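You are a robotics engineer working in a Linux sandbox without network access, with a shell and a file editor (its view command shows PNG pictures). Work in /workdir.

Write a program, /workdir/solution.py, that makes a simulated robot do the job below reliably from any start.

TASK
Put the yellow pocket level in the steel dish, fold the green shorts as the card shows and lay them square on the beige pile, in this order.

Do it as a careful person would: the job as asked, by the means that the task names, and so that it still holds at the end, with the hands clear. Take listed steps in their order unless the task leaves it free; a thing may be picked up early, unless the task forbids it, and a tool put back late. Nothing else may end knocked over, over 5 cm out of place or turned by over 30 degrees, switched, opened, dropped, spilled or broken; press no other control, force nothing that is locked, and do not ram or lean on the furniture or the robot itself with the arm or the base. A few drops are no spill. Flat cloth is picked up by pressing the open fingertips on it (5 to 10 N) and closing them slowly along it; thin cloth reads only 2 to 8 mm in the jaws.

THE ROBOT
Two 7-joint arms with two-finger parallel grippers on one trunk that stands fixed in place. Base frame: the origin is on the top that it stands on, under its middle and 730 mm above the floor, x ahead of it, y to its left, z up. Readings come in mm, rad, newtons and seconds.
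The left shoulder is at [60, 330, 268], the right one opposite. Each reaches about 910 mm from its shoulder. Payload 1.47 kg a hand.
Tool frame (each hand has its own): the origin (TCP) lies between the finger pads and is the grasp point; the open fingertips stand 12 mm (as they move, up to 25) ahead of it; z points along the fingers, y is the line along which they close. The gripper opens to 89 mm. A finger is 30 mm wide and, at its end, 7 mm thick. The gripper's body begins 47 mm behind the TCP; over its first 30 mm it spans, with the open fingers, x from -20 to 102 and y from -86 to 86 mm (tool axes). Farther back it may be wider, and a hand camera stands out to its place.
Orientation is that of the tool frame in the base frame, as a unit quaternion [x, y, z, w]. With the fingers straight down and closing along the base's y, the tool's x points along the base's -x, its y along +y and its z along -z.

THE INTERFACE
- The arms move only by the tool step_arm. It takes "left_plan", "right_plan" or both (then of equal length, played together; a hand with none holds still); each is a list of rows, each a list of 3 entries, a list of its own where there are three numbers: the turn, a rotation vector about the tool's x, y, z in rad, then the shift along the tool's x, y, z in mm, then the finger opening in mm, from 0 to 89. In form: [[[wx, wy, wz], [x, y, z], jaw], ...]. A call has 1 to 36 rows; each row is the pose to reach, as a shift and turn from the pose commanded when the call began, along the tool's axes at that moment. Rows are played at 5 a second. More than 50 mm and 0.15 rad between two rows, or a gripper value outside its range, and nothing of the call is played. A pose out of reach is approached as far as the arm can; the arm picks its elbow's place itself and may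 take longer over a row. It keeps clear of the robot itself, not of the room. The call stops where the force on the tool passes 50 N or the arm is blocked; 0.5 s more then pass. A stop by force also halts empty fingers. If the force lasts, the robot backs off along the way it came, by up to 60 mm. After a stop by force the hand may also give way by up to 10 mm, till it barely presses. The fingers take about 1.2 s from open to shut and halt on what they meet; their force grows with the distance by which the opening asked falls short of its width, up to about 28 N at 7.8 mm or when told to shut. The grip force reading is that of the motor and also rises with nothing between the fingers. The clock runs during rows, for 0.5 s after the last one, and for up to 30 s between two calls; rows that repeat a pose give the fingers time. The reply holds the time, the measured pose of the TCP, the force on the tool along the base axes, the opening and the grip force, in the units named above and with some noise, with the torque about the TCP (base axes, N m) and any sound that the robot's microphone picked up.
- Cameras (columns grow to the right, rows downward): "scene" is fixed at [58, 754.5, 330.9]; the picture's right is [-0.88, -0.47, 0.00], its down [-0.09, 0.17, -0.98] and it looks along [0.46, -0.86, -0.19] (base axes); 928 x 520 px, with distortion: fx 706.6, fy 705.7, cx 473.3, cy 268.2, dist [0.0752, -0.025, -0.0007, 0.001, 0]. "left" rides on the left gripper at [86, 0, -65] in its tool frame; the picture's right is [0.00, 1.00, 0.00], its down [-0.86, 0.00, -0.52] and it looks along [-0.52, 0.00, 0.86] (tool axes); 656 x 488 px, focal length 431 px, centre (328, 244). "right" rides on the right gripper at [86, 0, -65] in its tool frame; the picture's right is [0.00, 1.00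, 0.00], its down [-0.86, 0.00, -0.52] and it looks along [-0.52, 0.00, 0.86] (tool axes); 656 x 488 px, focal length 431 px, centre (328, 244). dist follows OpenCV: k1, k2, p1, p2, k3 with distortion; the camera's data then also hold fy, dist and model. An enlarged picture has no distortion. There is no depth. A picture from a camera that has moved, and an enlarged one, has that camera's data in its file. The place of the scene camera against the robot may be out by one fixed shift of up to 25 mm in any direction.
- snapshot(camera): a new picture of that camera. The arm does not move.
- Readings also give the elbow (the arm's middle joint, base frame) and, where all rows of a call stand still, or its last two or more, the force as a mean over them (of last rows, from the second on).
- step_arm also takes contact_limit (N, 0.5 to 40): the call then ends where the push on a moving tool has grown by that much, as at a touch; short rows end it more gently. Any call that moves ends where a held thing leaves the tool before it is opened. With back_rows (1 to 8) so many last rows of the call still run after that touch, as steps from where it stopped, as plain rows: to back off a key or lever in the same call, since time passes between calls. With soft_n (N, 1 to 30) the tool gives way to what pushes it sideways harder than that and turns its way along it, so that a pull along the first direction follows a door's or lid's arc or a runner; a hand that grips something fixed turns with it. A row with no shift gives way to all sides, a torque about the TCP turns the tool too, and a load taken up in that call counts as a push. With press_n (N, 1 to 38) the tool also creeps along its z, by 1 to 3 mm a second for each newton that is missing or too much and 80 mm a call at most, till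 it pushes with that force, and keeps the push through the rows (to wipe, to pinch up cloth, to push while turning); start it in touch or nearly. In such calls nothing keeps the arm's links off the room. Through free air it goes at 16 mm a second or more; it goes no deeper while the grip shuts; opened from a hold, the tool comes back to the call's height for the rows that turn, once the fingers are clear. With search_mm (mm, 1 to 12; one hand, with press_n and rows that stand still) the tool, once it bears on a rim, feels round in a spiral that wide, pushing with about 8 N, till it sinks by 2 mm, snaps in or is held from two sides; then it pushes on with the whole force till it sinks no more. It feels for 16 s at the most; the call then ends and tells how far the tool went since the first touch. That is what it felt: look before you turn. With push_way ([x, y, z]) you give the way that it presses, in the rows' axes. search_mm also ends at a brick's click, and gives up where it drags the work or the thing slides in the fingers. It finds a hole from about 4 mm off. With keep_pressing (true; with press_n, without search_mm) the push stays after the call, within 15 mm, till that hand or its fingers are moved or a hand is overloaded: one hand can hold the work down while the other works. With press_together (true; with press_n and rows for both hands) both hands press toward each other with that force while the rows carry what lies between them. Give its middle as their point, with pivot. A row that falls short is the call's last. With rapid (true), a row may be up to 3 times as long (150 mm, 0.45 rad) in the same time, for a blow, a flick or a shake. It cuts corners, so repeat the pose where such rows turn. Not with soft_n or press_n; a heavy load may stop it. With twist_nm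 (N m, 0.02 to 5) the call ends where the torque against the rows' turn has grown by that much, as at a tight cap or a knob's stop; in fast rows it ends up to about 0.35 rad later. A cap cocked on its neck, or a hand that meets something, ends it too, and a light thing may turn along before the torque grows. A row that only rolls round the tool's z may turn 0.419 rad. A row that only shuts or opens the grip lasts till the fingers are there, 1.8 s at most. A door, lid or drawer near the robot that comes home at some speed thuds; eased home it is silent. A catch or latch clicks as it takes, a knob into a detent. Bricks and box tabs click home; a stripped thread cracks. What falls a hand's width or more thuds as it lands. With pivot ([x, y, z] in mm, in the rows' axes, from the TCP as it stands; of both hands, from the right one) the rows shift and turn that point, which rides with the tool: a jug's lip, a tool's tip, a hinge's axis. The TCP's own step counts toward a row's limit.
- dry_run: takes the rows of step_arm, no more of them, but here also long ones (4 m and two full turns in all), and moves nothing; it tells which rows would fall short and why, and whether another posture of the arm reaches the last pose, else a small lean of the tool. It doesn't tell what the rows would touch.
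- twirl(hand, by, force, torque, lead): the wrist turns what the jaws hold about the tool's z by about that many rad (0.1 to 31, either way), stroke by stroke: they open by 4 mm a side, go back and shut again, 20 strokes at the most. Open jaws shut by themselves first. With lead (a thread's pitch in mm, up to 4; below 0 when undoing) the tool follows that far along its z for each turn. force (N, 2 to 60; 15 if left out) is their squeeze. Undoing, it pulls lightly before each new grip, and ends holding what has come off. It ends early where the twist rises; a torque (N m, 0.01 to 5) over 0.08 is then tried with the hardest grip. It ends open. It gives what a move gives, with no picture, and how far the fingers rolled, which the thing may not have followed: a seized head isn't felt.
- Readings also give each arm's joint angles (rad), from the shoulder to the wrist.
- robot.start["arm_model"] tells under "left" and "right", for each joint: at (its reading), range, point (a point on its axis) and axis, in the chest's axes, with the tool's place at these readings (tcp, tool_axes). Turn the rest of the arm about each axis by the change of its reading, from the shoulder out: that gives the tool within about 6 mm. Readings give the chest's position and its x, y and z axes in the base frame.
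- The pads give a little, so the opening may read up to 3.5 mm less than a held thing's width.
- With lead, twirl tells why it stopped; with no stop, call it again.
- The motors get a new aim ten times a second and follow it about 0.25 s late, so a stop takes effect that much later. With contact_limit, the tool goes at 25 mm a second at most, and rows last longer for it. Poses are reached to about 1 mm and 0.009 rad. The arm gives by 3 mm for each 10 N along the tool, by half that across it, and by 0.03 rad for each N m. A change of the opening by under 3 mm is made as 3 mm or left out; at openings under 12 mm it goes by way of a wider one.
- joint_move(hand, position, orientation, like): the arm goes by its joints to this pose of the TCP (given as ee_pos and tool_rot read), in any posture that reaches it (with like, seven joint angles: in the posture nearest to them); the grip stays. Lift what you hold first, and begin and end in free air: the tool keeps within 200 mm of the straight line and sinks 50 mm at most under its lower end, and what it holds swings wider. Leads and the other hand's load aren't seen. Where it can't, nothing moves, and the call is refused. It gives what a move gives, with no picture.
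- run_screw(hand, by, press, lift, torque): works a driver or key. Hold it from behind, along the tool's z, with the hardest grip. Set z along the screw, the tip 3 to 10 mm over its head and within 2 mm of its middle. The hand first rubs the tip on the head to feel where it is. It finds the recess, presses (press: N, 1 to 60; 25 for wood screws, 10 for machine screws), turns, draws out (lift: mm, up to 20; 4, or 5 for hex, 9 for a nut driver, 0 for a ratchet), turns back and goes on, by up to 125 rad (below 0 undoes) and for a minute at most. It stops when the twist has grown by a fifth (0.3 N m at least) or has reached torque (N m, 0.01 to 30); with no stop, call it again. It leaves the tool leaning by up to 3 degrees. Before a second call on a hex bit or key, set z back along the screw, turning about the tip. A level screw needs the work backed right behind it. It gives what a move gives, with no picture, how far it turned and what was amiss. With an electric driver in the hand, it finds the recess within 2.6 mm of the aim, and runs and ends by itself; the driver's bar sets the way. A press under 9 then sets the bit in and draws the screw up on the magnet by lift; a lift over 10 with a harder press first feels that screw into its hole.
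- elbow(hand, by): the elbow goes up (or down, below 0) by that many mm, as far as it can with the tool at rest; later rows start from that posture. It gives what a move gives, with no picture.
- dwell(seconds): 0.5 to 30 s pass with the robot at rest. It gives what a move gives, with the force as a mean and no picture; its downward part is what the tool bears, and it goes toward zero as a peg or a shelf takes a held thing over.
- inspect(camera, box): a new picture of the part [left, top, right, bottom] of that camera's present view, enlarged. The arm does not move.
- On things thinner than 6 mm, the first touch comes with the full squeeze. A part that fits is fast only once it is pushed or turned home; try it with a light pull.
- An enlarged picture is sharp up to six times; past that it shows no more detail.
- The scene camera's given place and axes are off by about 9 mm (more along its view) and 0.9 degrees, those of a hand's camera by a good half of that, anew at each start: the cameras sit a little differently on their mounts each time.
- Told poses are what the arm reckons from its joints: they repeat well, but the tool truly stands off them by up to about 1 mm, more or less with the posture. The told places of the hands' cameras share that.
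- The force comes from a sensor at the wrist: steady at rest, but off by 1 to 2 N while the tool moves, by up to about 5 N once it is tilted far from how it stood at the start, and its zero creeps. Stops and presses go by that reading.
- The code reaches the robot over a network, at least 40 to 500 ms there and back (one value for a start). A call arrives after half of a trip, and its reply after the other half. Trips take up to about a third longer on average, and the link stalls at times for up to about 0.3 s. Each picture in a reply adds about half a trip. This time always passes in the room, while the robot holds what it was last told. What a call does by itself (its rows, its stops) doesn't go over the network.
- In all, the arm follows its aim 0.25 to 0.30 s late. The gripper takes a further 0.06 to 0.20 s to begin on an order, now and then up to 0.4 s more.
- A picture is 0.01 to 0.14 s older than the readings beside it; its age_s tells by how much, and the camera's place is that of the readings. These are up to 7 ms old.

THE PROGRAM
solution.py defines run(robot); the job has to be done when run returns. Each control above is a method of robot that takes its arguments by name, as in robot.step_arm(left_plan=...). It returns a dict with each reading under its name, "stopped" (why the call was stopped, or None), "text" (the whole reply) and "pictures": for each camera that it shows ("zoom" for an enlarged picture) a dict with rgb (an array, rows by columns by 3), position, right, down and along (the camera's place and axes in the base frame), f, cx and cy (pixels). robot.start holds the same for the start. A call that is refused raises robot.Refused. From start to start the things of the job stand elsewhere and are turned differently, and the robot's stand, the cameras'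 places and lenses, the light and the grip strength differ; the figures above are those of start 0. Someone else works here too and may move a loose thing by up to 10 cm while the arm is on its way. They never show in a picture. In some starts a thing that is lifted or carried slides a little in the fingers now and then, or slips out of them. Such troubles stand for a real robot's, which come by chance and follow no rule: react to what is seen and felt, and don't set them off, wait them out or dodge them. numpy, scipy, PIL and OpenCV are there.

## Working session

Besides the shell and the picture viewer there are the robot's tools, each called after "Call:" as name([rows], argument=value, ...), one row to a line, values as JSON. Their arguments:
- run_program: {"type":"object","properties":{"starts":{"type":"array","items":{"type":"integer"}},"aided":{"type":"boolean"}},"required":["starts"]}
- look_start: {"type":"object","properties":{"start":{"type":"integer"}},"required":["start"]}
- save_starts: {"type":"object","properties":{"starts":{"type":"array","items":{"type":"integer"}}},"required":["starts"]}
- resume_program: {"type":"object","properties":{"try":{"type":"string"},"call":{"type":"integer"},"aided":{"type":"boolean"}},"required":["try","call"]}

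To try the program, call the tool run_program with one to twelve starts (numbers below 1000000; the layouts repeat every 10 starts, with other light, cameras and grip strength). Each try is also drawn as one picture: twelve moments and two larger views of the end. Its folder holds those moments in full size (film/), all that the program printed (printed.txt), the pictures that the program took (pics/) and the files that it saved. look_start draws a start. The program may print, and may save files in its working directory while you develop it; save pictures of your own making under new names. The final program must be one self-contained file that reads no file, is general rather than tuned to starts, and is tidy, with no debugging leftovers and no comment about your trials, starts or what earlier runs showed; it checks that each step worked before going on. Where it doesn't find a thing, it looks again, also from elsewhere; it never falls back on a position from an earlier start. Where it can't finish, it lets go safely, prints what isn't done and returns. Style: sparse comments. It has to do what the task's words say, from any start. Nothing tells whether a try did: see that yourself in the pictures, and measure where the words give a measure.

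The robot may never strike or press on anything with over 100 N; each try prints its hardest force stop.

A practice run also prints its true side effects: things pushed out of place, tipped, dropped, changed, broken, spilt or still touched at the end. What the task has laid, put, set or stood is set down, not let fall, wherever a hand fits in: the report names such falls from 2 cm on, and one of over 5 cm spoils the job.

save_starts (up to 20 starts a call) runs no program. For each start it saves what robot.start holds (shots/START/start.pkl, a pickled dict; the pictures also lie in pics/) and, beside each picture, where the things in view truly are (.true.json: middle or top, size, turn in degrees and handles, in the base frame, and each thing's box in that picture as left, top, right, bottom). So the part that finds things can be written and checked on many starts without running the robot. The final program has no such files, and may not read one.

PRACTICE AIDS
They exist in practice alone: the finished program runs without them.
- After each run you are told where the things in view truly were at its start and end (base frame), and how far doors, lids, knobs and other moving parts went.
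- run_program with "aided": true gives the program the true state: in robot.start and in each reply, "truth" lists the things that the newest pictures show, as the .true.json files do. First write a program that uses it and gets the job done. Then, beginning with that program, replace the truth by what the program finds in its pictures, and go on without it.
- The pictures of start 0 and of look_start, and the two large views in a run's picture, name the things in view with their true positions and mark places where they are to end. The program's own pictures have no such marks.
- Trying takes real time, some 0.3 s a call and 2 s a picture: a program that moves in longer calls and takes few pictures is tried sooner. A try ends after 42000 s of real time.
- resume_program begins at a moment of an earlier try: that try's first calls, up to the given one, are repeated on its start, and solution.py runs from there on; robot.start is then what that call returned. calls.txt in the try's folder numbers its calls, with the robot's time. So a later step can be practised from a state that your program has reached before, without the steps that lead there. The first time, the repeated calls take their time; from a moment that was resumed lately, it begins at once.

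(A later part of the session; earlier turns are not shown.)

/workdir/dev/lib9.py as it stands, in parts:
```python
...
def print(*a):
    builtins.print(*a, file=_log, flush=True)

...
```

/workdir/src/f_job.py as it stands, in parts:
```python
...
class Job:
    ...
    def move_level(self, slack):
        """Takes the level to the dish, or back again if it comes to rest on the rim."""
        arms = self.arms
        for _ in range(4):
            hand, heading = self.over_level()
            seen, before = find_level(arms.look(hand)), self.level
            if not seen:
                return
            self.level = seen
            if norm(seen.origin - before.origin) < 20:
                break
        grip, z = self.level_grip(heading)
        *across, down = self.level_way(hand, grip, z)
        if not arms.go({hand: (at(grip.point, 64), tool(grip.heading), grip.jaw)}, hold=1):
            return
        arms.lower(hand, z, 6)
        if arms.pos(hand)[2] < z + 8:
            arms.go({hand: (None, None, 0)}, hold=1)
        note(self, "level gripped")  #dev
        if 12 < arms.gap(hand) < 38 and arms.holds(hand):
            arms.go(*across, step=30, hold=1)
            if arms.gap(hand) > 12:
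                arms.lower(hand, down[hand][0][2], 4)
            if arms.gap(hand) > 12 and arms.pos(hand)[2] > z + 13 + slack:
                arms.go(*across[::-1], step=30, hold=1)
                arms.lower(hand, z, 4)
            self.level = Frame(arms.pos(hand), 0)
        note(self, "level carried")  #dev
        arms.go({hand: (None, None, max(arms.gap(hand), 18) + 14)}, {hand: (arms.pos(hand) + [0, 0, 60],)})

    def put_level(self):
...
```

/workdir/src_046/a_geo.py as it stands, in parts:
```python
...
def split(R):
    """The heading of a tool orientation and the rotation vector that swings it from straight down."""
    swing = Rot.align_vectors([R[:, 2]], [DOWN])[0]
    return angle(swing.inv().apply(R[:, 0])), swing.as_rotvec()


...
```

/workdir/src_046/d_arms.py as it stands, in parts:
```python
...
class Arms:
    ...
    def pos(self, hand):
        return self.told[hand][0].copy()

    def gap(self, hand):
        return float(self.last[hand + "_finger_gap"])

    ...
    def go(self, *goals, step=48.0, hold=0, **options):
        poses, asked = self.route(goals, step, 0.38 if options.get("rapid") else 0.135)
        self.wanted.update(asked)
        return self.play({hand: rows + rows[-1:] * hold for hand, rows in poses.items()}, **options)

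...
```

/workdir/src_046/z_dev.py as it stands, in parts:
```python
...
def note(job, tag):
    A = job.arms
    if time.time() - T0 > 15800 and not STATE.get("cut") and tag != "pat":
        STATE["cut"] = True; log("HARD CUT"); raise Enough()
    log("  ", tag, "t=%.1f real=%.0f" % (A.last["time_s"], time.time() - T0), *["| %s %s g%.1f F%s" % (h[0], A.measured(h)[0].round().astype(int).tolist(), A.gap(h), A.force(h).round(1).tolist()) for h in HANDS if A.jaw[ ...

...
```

View /workdir/tmp/a.png

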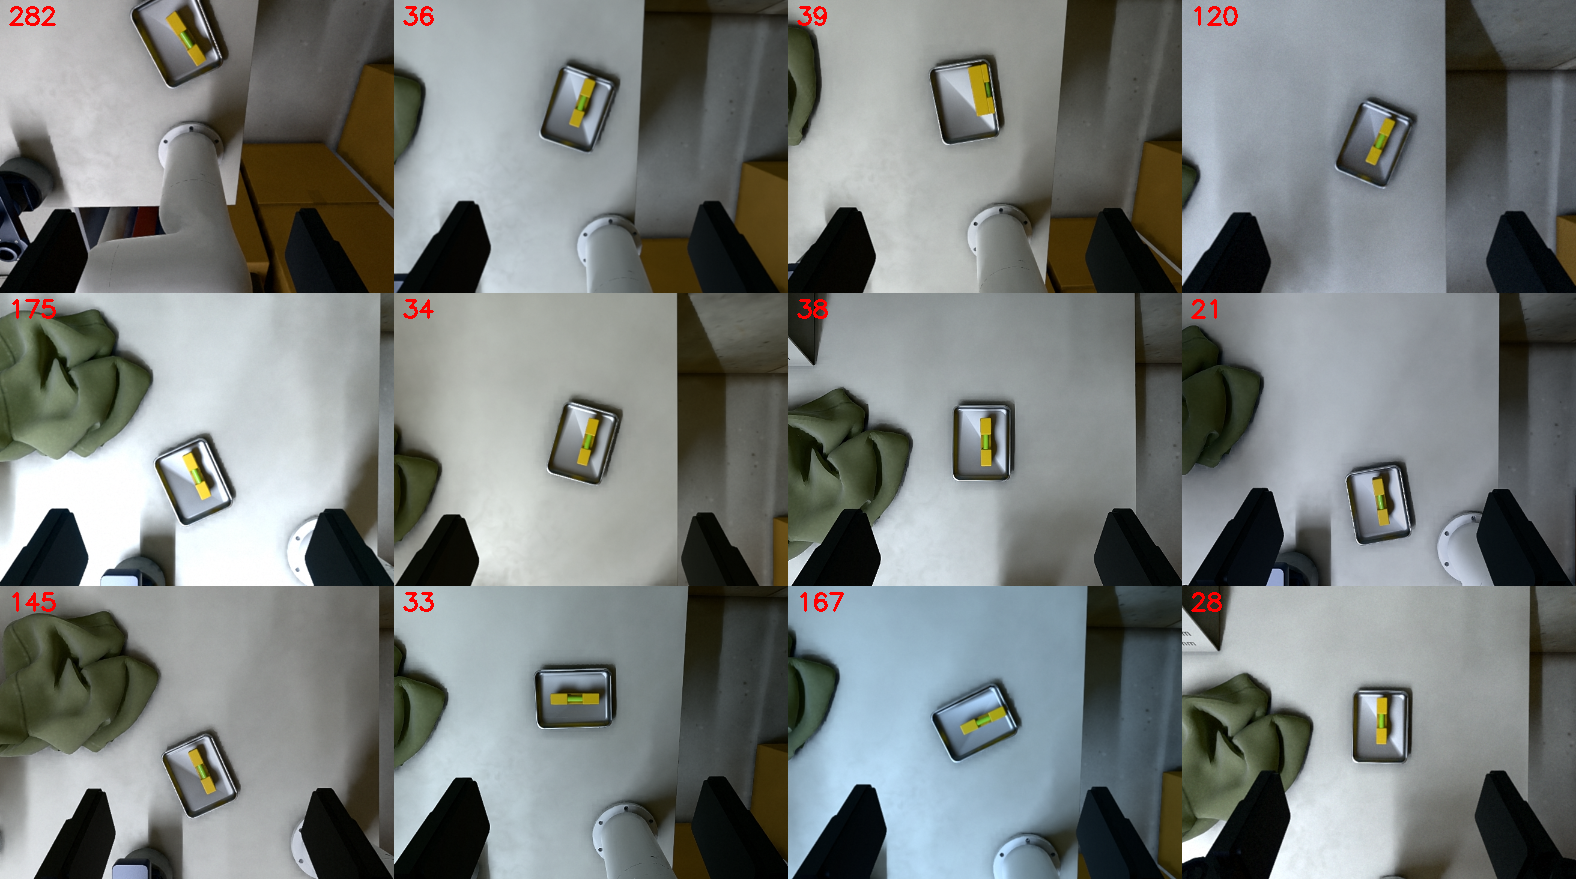

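Call:
run_program(starts=[300,301,302,303,304,305,306,307,308,309,319,329], aided=true)

```text
start 300: the program ran to its end; ended at 57 s after 37 calls; force stops 0; side effects: yellow pocket level was let fall 3 cm into its place; picture: runs/049_start300/film.png
truly, at the start (base frame, mm): yellow pocket level middle [279.0, -401.0, 16.0], turned 145.0 degrees; steel dish top [407.0, -601.0, 4.0], turned -113.0 degrees; green work shorts middle [326.0, -117.0, 27.0], its own corners (two of the hem, then the upper outer ends) [[300.0, -87.0, 1.0], [252.0, -182.0, 1.0], [446.0, -187.0, 2.0], [377.0, -58.0, 1.0]], the middle of its top edge [436.0, -36.0, 1.0], 24% lying open; folding card middle [612.0, 145.0, 130.0], turned -95.0 degrees; folded beige shorts middle [345.0, 255.0, 24.0], turned -95.0 degrees; folded beige shorts middle [325.0, 249.0, 8.0], turned -97.0 degrees
truly, at the end (base frame, mm): yellow pocket level middle [405.0, -625.0, 13.0], turned 157.0 degrees; steel dish top [407.0, -601.0, 4.0], turned -113.0 degrees; green work shorts middle [326.0, -117.0, 27.0], its own corners (two of the hem, then the upper outer ends) [[300.0, -87.0, 1.0], [252.0, -182.0, 1.0], [446.0, -187.0, 2.0], [377.0, -58.0, 1.0]], the middle of its top edge [436.0, -36.0, 1.0], 24% lying open; steel dish middle [407.0, -601.0, 10.0], turned -113.0 degrees; folded beige shorts middle [345.0, 255.0, 24.0], turned -95.0 degrees; folded beige shorts middle [325.0, 249.0, 8.0], turned -97.0 degrees

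start 301: the program ran to its end; ended at 55 s after 37 calls; force stops 0; side effects: none; picture: runs/049_start301/film.png
truly, at the start (base frame, mm): yellow pocket level middle [373.0, -72.0, 16.0], turned -42.0 degrees; green work shorts middle [303.0, 218.0, 27.0], its own corners (two of the hem, then the upper outer ends) [[271.0, 243.0, 1.0], [242.0, 140.0, 1.0], [433.0, 172.0, 2.0], [341.0, 286.0, 1.0]], the middle of its top edge [395.0, 318.0, 1.0], 24% lying open; folding card middle [542.0, 535.0, 130.0], turned -85.0 degrees; steel dish middle [140.0, -160.0, 10.0], turned -80.0 degrees
truly, at the end (base frame, mm): yellow pocket level middle [152.0, -164.0, 20.0], turned 9.0 degrees; steel dish top [140.0, -160.0, 4.0], turned -80.0 degrees; green work shorts middle [303.0, 218.0, 27.0], its own corners (two of the hem, then the upper outer ends) [[271.0, 243.0, 1.0], [242.0, 140.0, 1.0], [433.0, 172.0, 2.0], [341.0, 286.0, 1.0]], the middle of its top edge [395.0, 318.0, 1.0], 24% lying open; steel dish middle [140.0, -160.0, 10.0], turned -80.0 degrees; folding card middle [542.0, 535.0, 130.0], turned -85.0 degrees; folded beige shorts middle [227.0, 604.0, 24.0], turned -95.0 degrees; folded beige shorts middle [207.0, 599.0, 8.0], turned -98.0 degrees

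start 302: the program ran to its end; ended at 60 s after 40 calls; force stops 0; side effects: none; picture: runs/049_start302/film.png
truly, at the start (base frame, mm): yellow pocket level middle [344.0, -123.0, 16.0], turned -94.0 degrees; steel dish top [266.0, -310.0, 4.0], turned -64.0 degrees; green work shorts middle [338.0, 153.0, 27.0], its own corners (two of the hem, then the upper outer ends) [[308.0, 180.0, 1.0], [273.0, 79.0, 1.0], [465.0, 99.0, 2.0], [381.0, 219.0, 1.0]], the middle of its top edge [436.0, 248.0, 1.0], 24% lying open; steel dish middle [266.0, -310.0, 10.0], turned -64.0 degrees; folding card middle [626.0, 422.0, 130.0], turned -94.0 degrees
truly, at the end (base frame, mm): yellow pocket level middle [275.0, -313.0, 20.0], turned -145.0 degrees; steel dish top [266.0, -310.0, 4.0], turned -64.0 degrees; green work shorts middle [338.0, 153.0, 27.0], its own corners (two of the hem, then the upper outer ends) [[308.0, 180.0, 1.0], [273.0, 79.0, 1.0], [465.0, 99.0, 2.0], [381.0, 219.0, 1.0]], the middle of its top edge [436.0, 248.0, 1.0], 24% lying open; steel dish middle [266.0, -310.0, 10.0], turned -64.0 degrees; folded beige shorts middle [326.0, 499.0, 24.0], turned -104.0 degrees; folded beige shorts middle [313.0, 501.0, 8.0], turned -107.0 degrees; folding card middle [626.0, 422.0, 130.0], turned -94.0 degrees

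start 303: the program ran to its end; ended at 58 s after 38 calls; force stops 0; side effects: none; picture: runs/049_start303/film.png
truly, at the start (base frame, mm): yellow pocket level middle [227.0, -83.0, 16.0], turned 154.0 degrees; steel dish top [318.0, -234.0, 4.0], turned -178.0 degrees; green work shorts middle [294.0, 156.0, 27.0], its own corners (two of the hem, then the upper outer ends) [[269.0, 187.0, 1.0], [220.0, 92.0, 1.0], [413.0, 85.0, 2.0], [346.0, 215.0, 1.0]], the middle of its top edge [405.0, 236.0, 1.0], 24% lying open; steel dish middle [318.0, -234.0, 10.0], turned -178.0 degrees; folding card middle [622.0, 508.0, 130.0], turned -87.0 degrees; folded beige shorts middle [355.0, 509.0, 24.0], turned -98.0 degrees; folded beige shorts middle [337.0, 506.0, 8.0], turned -100.0 degrees
truly, at the end (base frame, mm): yellow pocket level middle [318.0, -236.0, 20.0], turned -90.0 degrees; steel dish top [318.0, -234.0, 4.0], turned -178.0 degrees; green work shorts middle [294.0, 156.0, 27.0], its own corners (two of the hem, then the upper outer ends) [[269.0, 187.0, 1.0], [220.0, 92.0, 1.0], [413.0, 85.0, 2.0], [346.0, 215.0, 1.0]], the middle of its top edge [405.0, 236.0, 1.0], 24% lying open; steel dish middle [318.0, -234.0, 10.0], turned -178.0 degrees; folded beige shorts middle [355.0, 509.0, 24.0], turned -98.0 degrees; folded beige shorts middle [337.0, 506.0, 8.0], turned -100.0 degrees

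start 304: the program ran to its end; ended at 56 s after 38 calls; force stops 0; side effects: none; picture: runs/049_start304/film.png
truly, at the start (base frame, mm): yellow pocket level middle [241.0, -124.0, 16.0], turned 55.0 degrees; steel dish top [386.0, -208.0, 4.0], turned -106.0 degrees; green work shorts middle [293.0, 217.0, 27.0], its own corners (two of the hem, then the upper outer ends) [[263.0, 243.0, 1.0], [228.0, 143.0, 1.0], [420.0, 162.0, 2.0], [336.0, 282.0, 1.0]], the middle of its top edge [391.0, 311.0, 1.0], 24% lying open; steel dish middle [386.0, -208.0, 10.0], turned -106.0 degrees; folding card middle [561.0, 528.0, 130.0], turned -87.0 degrees
truly, at the end (base frame, mm): yellow pocket level middle [392.0, -214.0, 20.0], turned -15.0 degrees; steel dish top [386.0, -208.0, 4.0], turned -106.0 degrees; green work shorts middle [293.0, 217.0, 27.0], its own corners (two of the hem, then the upper outer ends) [[263.0, 243.0, 1.0], [228.0, 143.0, 1.0], [420.0, 162.0, 2.0], [336.0, 282.0, 1.0]], the middle of its top edge [391.0, 311.0, 1.0], 24% lying open; steel dish middle [386.0, -208.0, 10.0], turned -106.0 degrees; folding card middle [561.0, 528.0, 130.0], turned -87.0 degrees; folded beige shorts middle [202.0, 597.0, 24.0], turned -67.0 degrees; folded beige shorts middle [181.0, 593.0, 8.0], turned -70.0 degrees

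start 305: the program ran to its end; ended at 63 s after 39 calls; force stops 0; side effects: none; picture: runs/049_start305/film.png
truly, at the start (base frame, mm): yellow pocket level middle [417.0, -161.0, 16.0], turned 72.0 degrees; steel dish top [186.0, -99.0, 4.0], turned 114.0 degrees; green work shorts middle [339.0, 148.0, 27.0], its own corners (two of the hem, then the upper outer ends) [[314.0, 179.0, 1.0], [264.0, 85.0, 1.0], [458.0, 76.0, 2.0], [392.0, 206.0, 1.0]], the middle of its top edge [451.0, 227.0, 1.0], 24% lying open; steel dish middle [186.0, -99.0, 10.0], turned 114.0 degrees; folding card middle [645.0, 479.0, 130.0], turned -91.0 degrees
truly, at the end (base frame, mm): yellow pocket level middle [200.0, -102.0, 20.0], turned 25.0 degrees; steel dish top [186.0, -99.0, 4.0], turned 114.0 degrees; green work shorts middle [339.0, 148.0, 27.0], its own corners (two of the hem, then the upper outer ends) [[314.0, 179.0, 1.0], [264.0, 85.0, 1.0], [458.0, 76.0, 2.0], [392.0, 206.0, 1.0]], the middle of its top edge [451.0, 227.0, 1.0], 24% lying open; steel dish middle [186.0, -99.0, 10.0], turned 114.0 degrees

start 306: the program ran to its end; ended at 62 s after 38 calls; force stops 0; side effects: none; picture: runs/049_start306/film.png
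truly, at the start (base frame, mm): yellow pocket level middle [276.0, -66.0, 16.0], turned -144.0 degrees; steel dish top [323.0, -267.0, 4.0], turned -109.0 degrees; green work shorts middle [302.0, 158.0, 27.0], its own corners (two of the hem, then the upper outer ends) [[271.0, 183.0, 1.0], [240.0, 81.0, 1.0], [432.0, 109.0, 2.0], [342.0, 224.0, 1.0]], the middle of its top edge [396.0, 256.0, 1.0], 24% lying open; steel dish middle [323.0, -267.0, 10.0], turned -109.0 degrees; folding card middle [570.0, 542.0, 130.0], turned -92.0 degrees
truly, at the end (base frame, mm): yellow pocket level middle [336.0, -279.0, 20.0], turned 160.0 degrees; steel dish top [323.0, -267.0, 4.0], turned -109.0 degrees; green work shorts middle [302.0, 158.0, 27.0], its own corners (two of the hem, then the upper outer ends) [[271.0, 183.0, 1.0], [240.0, 81.0, 1.0], [432.0, 109.0, 2.0], [342.0, 224.0, 1.0]], the middle of its top edge [396.0, 256.0, 1.0], 24% lying open; steel dish middle [323.0, -267.0, 10.0], turned -109.0 degrees; folding card middle [570.0, 542.0, 130.0], turned -92.0 degrees; folded beige shorts middle [182.0, 597.0, 24.0], turned -98.0 degrees; folded beige shorts middle [165.0, 594.0, 8.0], turned -101.0 degrees

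start 307: the program ran to its end; ended at 55 s after 37 calls; force stops 0; side effects: none; picture: runs/049_start307/film.png
truly, at the start (base frame, mm): yellow pocket level middle [198.0, -185.0, 16.0], turned -168.0 degrees; steel dish top [330.0, -230.0, 4.0], turned -153.0 degrees; green work shorts middle [361.0, 179.0, 27.0], its own corners (two of the hem, then the upper outer ends) [[331.0, 205.0, 1.0], [298.0, 104.0, 1.0], [490.0, 127.0, 2.0], [403.0, 245.0, 1.0]], the middle of its top edge [457.0, 275.0, 1.0], 24% lying open; steel dish middle [330.0, -230.0, 10.0], turned -153.0 degrees
truly, at the end (base frame, mm): yellow pocket level middle [342.0, -244.0, 20.0], turned 115.0 degrees; steel dish top [330.0, -230.0, 4.0], turned -153.0 degrees; green work shorts middle [361.0, 179.0, 27.0], its own corners (two of the hem, then the upper outer ends) [[331.0, 205.0, 1.0], [298.0, 104.0, 1.0], [490.0, 127.0, 2.0], [403.0, 245.0, 1.0]], the middle of its top edge [457.0, 275.0, 1.0], 24% lying open; steel dish middle [330.0, -230.0, 10.0], turned -153.0 degrees; folded beige shorts middle [310.0, 507.0, 24.0], turned -94.0 degrees; folded beige shorts middle [289.0, 500.0, 8.0], turned -97.0 degrees

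start 308: the program ran to its end; ended at 72 s after 39 calls; force stops 0; side effects: none; picture: runs/049_start308/film.png
truly, at the start (base frame, mm): yellow pocket level middle [147.0, -170.0, 16.0], turned -135.0 degrees; steel dish top [400.0, -306.0, 4.0], turned -91.0 degrees; green work shorts middle [338.0, -16.0, 27.0], its own corners (two of the hem, then the upper outer ends) [[306.0, 8.0, 1.0], [281.0, -96.0, 1.0], [470.0, -57.0, 2.0], [374.0, 53.0, 1.0]], the middle of its top edge [426.0, 88.0, 1.0], 24% lying open; folding card middle [620.0, 200.0, 130.0], turned -90.0 degrees; steel dish middle [400.0, -306.0, 10.0], turned -91.0 degrees
truly, at the end (base frame, mm): yellow pocket level middle [404.0, -315.0, 20.0], turned 180.0 degrees; steel dish top [400.0, -306.0, 4.0], turned -91.0 degrees; green work shorts middle [338.0, -16.0, 27.0], its own corners (two of the hem, then the upper outer ends) [[306.0, 8.0, 1.0], [281.0, -96.0, 1.0], [470.0, -57.0, 2.0], [374.0, 53.0, 1.0]], the middle of its top edge [426.0, 88.0, 1.0], 24% lying open; steel dish middle [400.0, -306.0, 10.0], turned -91.0 degrees; folded beige shorts middle [369.0, 318.0, 24.0], turned -90.0 degrees; folded beige shorts middle [350.0, 305.0, 8.0], turned -93.0 degrees

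start 309: the program ran to its end; ended at 67 s after 37 calls; force stops 0; side effects: none; picture: runs/049_start309/film.png
truly, at the start (base frame, mm): yellow pocket level middle [61.0, -172.0, 16.0], turned 145.0 degrees; steel dish top [313.0, -265.0, 4.0], turned -80.0 degrees; green work shorts middle [316.0, 119.0, 27.0], its own corners (two of the hem, then the upper outer ends) [[280.0, 135.0, 1.0], [277.0, 29.0, 1.0], [454.0, 106.0, 2.0], [337.0, 194.0, 1.0]], the middle of its top edge [381.0, 239.0, 1.0], 24% lying open; steel dish middle [313.0, -265.0, 10.0], turned -80.0 degrees; folding card middle [616.0, 419.0, 130.0], turned -86.0 degrees
truly, at the end (base frame, mm): yellow pocket level middle [318.0, -270.0, 20.0], turned 10.0 degrees; steel dish top [313.0, -265.0, 4.0], turned -80.0 degrees; green work shorts middle [316.0, 119.0, 27.0], its own corners (two of the hem, then the upper outer ends) [[280.0, 135.0, 1.0], [277.0, 29.0, 1.0], [454.0, 106.0, 2.0], [337.0, 194.0, 1.0]], the middle of its top edge [381.0, 239.0, 1.0], 24% lying open; steel dish middle [313.0, -265.0, 10.0], turned -80.0 degrees; folded beige shorts middle [306.0, 510.0, 24.0], turned -81.0 degrees; folded beige shorts middle [291.0, 500.0, 8.0], turned -83.0 degrees; folding card middle [616.0, 419.0, 130.0], turned -86.0 degrees

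start 319: the program ran to its end; ended at 63 s after 38 calls; force stops 0; side effects: none; picture: runs/049_start319/film.png
truly, at the start (base frame, mm): yellow pocket level middle [61.0, -172.0, 16.0], turned 145.0 degrees; steel dish top [313.0, -265.0, 4.0], turned -80.0 degrees; green work shorts middle [316.0, 119.0, 27.0], its own corners (two of the hem, then the upper outer ends) [[280.0, 135.0, 1.0], [277.0, 29.0, 1.0], [454.0, 106.0, 2.0], [337.0, 194.0, 1.0]], the middle of its top edge [381.0, 239.0, 1.0], 24% lying open; steel dish middle [313.0, -265.0, 10.0], turned -80.0 degrees
truly, at the end (base frame, mm): yellow pocket level middle [323.0, -268.0, 20.0], turned 8.0 degrees; steel dish top [314.0, -266.0, 4.0], turned -81.0 degrees; green work shorts middle [316.0, 119.0, 27.0], its own corners (two of the hem, then the upper outer ends) [[280.0, 135.0, 1.0], [277.0, 29.0, 1.0], [454.0, 106.0, 2.0], [337.0, 194.0, 1.0]], the middle of its top edge [381.0, 239.0, 1.0], 24% lying open; steel dish middle [314.0, -266.0, 10.0], turned -81.0 degrees; folded beige shorts middle [306.0, 510.0, 24.0], turned -81.0 degrees; folded beige shorts middle [291.0, 500.0, 8.0], turned -83.0 degrees; folding card middle [616.0, 419.0, 130.0], turned -86.0 degrees

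start 329: the program ran to its end; ended at 72 s after 38 calls; force stops 0; side effects: none; picture: runs/049_start329/film.png
truly, at the start (base frame, mm): yellow pocket level middle [61.0, -172.0, 16.0], turned 145.0 degrees; steel dish top [313.0, -265.0, 4.0], turned -80.0 degrees; green work shorts middle [316.0, 119.0, 27.0], its own corners (two of the hem, then the upper outer ends) [[280.0, 135.0, 1.0], [277.0, 29.0, 1.0], [454.0, 106.0, 2.0], [337.0, 194.0, 1.0]], the middle of its top edge [381.0, 239.0, 1.0], 24% lying open; steel dish middle [313.0, -265.0, 10.0], turned -80.0 degrees; folding card middle [616.0, 419.0, 130.0], turned -86.0 degrees
truly, at the end (base frame, mm): yellow pocket level middle [318.0, -269.0, 20.0], turned 11.0 degrees; steel dish top [313.0, -265.0, 4.0], turned -80.0 degrees; green work shorts middle [316.0, 119.0, 27.0], its own corners (two of the hem, then the upper outer ends) [[280.0, 135.0, 1.0], [277.0, 29.0, 1.0], [454.0, 106.0, 2.0], [337.0, 194.0, 1.0]], the middle of its top edge [381.0, 239.0, 1.0], 24% lying open; steel dish middle [313.0, -265.0, 10.0], turned -80.0 degrees; folded beige shorts middle [306.0, 510.0, 24.0], turned -81.0 degrees; folded beige shorts middle [291.0, 500.0, 8.0], turned -83.0 degrees; folding card middle [616.0, 419.0, 130.0], turned -86.0 degrees
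```

```bash
cd /workdir && for n in 300 301 302 303 304 305 306 307 308 309 319 329; do echo "== $n"; grep -E "level gripped|level carried|!!|Not done" runs/049_start$n/log.txt runs/049_start$n/printed.txt -h | cut -c1-110; done; sed -n 26,40p runs/049_start300/calls.txt;  sed -n 26,40p runs/048_start39/calls.txt; sed -n '/def lower/,/def reaches/p' src/d_arms.py
```

```text
== 300
   level gripped t=43.0 real=122 | r [273, -402, 30] g17.9 F[-0.1, -0.3, 0.0]
   !! stopped in row 1 (right hand): the force on the tool changed by as much as was asked; the commanded pose
   !! stopped in row 1 (right hand): the force on the tool changed by as much as was asked; the commanded pose
   level carried t=50.0 real=151 | r [405, -613, 34] g17.9 F[-0.1, 0.2, 0.5]
== 301
   level gripped t=42.7 real=124 | r [368, -64, 29] g18.1 F[0.2, 0.1, -0.4]
   !! stopped in row 1 (right hand): the force on the tool changed by as much as was asked; the commanded pose
   !! stopped in row 1 (right hand): the force on the tool changed by as much as was asked; the commanded pose
   level carried t=49.6 real=154 | r [144, -163, 36] g18.1 F[0.2, 0.0, 0.0]
== 302
   level gripped t=47.2 real=135 | r [345, -127, 29] g17.9 F[0.1, -0.1, -0.1]
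   !! stopped in row 1 (right hand): the force on the tool changed by as much as was asked; the commanded pose
   !! stopped in row 1 (right hand): the force on the tool changed by as much as was asked; the commanded pose
   level carried t=54.2 real=167 | r [272, -315, 34] g17.9 F[-0.4, -0.4, 0.9]
== 303
   level gripped t=42.7 real=123 | r [223, -78, 29] g17.9 F[-0.1, 0.5, -0.3]
   !! stopped in row 1 (right hand): the force on the tool changed by as much as was asked; the commanded pose
   !! stopped in row 1 (right hand): the force on the tool changed by as much as was asked; the commanded pose
   level carried t=51.2 real=160 | r [318, -240, 33] g17.9 F[-0.5, 0.0, 0.2]
== 304
   level gripped t=42.5 real=121 | r [235, -125, 29] g18.0 F[0.1, -0.2, 1.3]
   !! stopped in row 1 (right hand): the force on the tool changed by as much as was asked; the commanded pose
   level carried t=49.9 real=149 | r [388, -213, 33] g18.0 F[0.6, -0.2, 2.2]
== 305
   level gripped t=46.7 real=133 | r [411, -164, 30] g18.0 F[0.0, 0.1, 0.7]
   !! stopped in row 1 (right hand): the force on the tool changed by as much as was asked; the commanded pose
   !! stopped in row 1 (right hand): the force on the tool changed by as much as was asked; the commanded pose
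   level carried t=53.6 real=158 | r [196, -103, 36] g18.0 F[0.0, 0.2, 0.3]
== 306
   level gripped t=48.0 real=134 | r [275, -66, 30] g18.1 F[-0.2, 0.2, 0.4]
   !! stopped in row 1 (right hand): the force on the tool changed by as much as was asked; the commanded pose
   level carried t=55.4 real=167 | r [335, -278, 34] g18.1 F[-1.1, 0.0, 3.4]
== 307
   level gripped t=41.6 real=120 | r [192, -184, 29] g18.0 F[0.1, -0.1, 0.4]
   !! stopped in row 1 (right hand): the force on the tool changed by as much as was asked; the commanded pose
   !! stopped in row 1 (right hand): the force on the tool changed by as much as was asked; the commanded pose
   level carried t=49.5 real=152 | r [341, -237, 33] g18.0 F[-0.1, 0.2, 0.3]
== 308
   level gripped t=56.3 real=155 | r [145, -171, 30] g17.9 F[-0.3, -0.6, 0.8]
   !! stopped in row 1 (right hand): the force on the tool changed by as much as was asked; the commanded pose
   !! stopped in row 1 (right hand): the force on the tool changed by as much as was asked; the commanded pose
   level carried t=64.5 real=183 | r [402, -314, 34] g17.9 F[-0.5, -0.3, 0.0]
== 309
   level gripped t=50.7 real=143 | r [66, -174, 30] g17.9 F[0.6, -0.9, 3.8]
   !! stopped in row 1 (right hand): the force on the tool changed by as much as was asked; the commanded pose
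   !! stopped in row 1 (right hand): the force on the tool changed by as much as was asked; the commanded pose
   level carried t=60.3 real=173 | r [315, -277, 36] g17.9 F[0.6, 0.5, 0.8]
== 319
   !! stopped in row 1 (right hand): the force on the tool changed by as much as was asked; the commanded pose
   level gripped t=46.9 real=133 | r [59, -172, 29] g17.9 F[0.8, 1.3, 3.9]
   !! stopped in row 1 (right hand): the force on the tool changed by as much as was asked; the commanded pose
   !! stopped in row 1 (right hand): the force on the tool changed by as much as was asked; the commanded pose
   level carried t=56.5 real=179 | r [325, -272, 34] g17.9 F[-0.2, 0.7, 0.3]
== 329
   !! stopped in row 1 (right hand): the force on the tool changed by as much as was asked; the commanded pose
   level gripped t=54.2 real=151 | r [57, -177, 30] g17.9 F[0.3, -0.3, 2.9]
   !! stopped in row 1 (right hand): the force on the tool changed by as much as was asked; the commanded pose
   !! stopped in row 1 (right hand): the force on the tool changed by as much as was asked; the commanded pose
   level carried t=64.5 real=189 | r [319, -272, 34] g17.9 F[-0.1, -0.1, 0.3]
26 37.9 s dry_run
27 39.1 s step_arm
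28 41.1 s step_arm
29 43.0 s step_arm
30 46.0 s step_arm
31 49.0 s step_arm
32 50.0 s step_arm
33 51.8 s step_arm
34 53.1 s step_arm
35 55.1 s joint_move
36 55.2 s snapshot
37 56.6 s step_arm
26 41.9 s dry_run
27 43.3 s step_arm
28 45.6 s step_arm
29 47.3 s step_arm
30 52.7 s step_arm
31 55.5 s step_arm
32 56.7 s step_arm
33 58.2 s step_arm
34 59.8 s step_arm
35 61.2 s joint_move
36 61.6 s snapshot
37 63.1 s step_arm
    def lower(self, hand, z, limit):
        """Goes down to a height, or till a touch is felt twice at the same place."""
        free = self.force(hand)[2]
        for _ in range(5):
            before = self.pos(hand)[2]
            if self.go({hand: (at(self.pos(hand), z),)}, contact_limit=limit):
                return
            if not self.last["stopped"]:
                break
            if before - self.pos(hand)[2] < 3:
                return
        # Close to its own shoulder the arm only gets down in plain rows.
        while self.pos(hand)[2] > z + 1 and self.force(hand)[2] < free + limit / 2:
            if not self.go({hand: (at(self.pos(hand), max(z, self.pos(hand)[2] - 6)),)}, hold=1):
                return

    def reaches(self, *goals):
```

View /workdir/runs/049_start300/film.png

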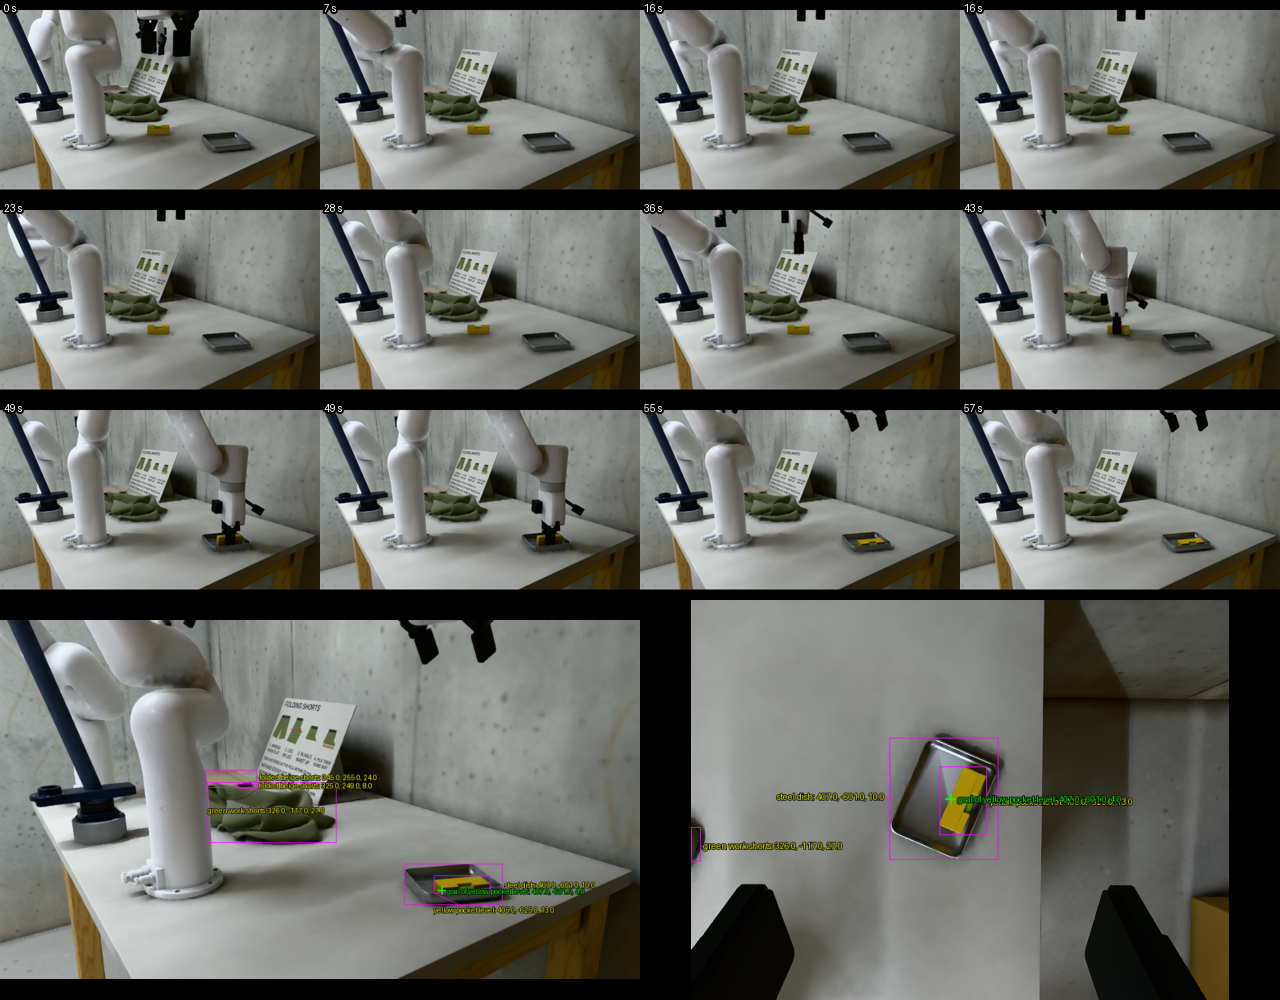

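```bash
cd /workdir && python3 - <<'E'
import glob,re
for d in sorted(glob.glob('runs/04[89]_start*')):
    calls=[l.split() for l in open(d+'/calls.txt')]
    t=[float(c[1]) for c in calls]
    dry=[t[i]-t[i-1] for i,c in enumerate(calls) if c[3]=='snapshot']
    log=open(d+'/log.txt').read()
    tc=float(re.findall(r'level carried t=([\d.]+)',log)[-1])
    i=min(range(len(t)),key=lambda i:abs(t[i]-tc))
    tg=float(re.findall(r'level gripped t=([\d.]+)',log)[-1])
    j=min(range(len(t)),key=lambda i:abs(t[i]-tg))
    print(d[5:], 'release %.1f'%(t[i+1]-t[i]), 'shut %.1f'%(t[j]-t[j-1]), 'snapshot %.2f'%(sum(dry)/len(dry)), 'stops',log.count('!!'))
E
grep -l "let fall" runs/*/printed.txt 2>/dev/null | head
```

```text
048_start120 release 1.7 shut 1.8 snapshot 0.16 stops 0
048_start145 release 1.5 shut 2.0 snapshot 0.27 stops 2
048_start167 release 1.5 shut 2.1 snapshot 0.29 stops 2
048_start175 release 1.2 shut 1.9 snapshot 0.15 stops 4
048_start21 release 1.4 shut 2.1 snapshot 0.33 stops 2
048_start28 release 1.8 shut 1.9 snapshot 0.19 stops 1
048_start282 release 1.4 shut 2.0 snapshot 0.23 stops 2
048_start33 release 1.6 shut 1.8 snapshot 0.10 stops 1
048_start34 release 1.7 shut 1.9 snapshot 0.07 stops 0
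048_start36 release 1.6 shut 1.8 snapshot 0.07 stops 0
048_start38 release 1.5 shut 1.9 snapshot 0.11 stops 1
048_start39 release 1.5 shut 1.7 snapshot 0.23 stops 2
049_start300 release 1.8 shut 1.9 snapshot 0.10 stops 2
049_start301 release 1.2 shut 1.8 snapshot 0.11 stops 2
049_start302 release 1.3 shut 1.8 snapshot 0.09 stops 2
049_start303 release 1.2 shut 1.7 snapshot 0.07 stops 2
049_start304 release 1.6 shut 1.8 snapshot 0.06 stops 1
049_start305 release 1.3 shut 1.9 snapshot 0.14 stops 2
049_start306 release 1.8 shut 1.9 snapshot 0.24 stops 1
049_start307 release 1.2 shut 1.8 snapshot 0.10 stops 2
049_start308 release 1.5 shut 2.1 snapshot 0.42 stops 2
049_start309 release 1.5 shut 2.1 snapshot 0.32 stops 2
049_start319 release 1.3 shut 1.9 snapshot 0.13 stops 3
049_start329 release 1.7 shut 1.9 snapshot 0.37 stops 3
```

```bash
cd /workdir && python3 - <<'E'
p='/workdir/src/f_job.py'
s=open(p).read()
a='''        arms.go({hand: (None, None, max(arms.gap(hand), 18) + 14)}, {hand: (arms.pos(hand) + [0, 0, 60],)})
'''
b='''        arms.go({hand: (None, None, max(arms.gap(hand), 18) + 14)}, hold=2)
        note(self, "level released")  #dev
        arms.go({hand: (arms.pos(hand) + [0, 0, 60],)})
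'''
assert s.count(a)==1
open(p,'w').write(s.replace(a,b))
E
python3 build.py dev
```

```text
ok 1668
```

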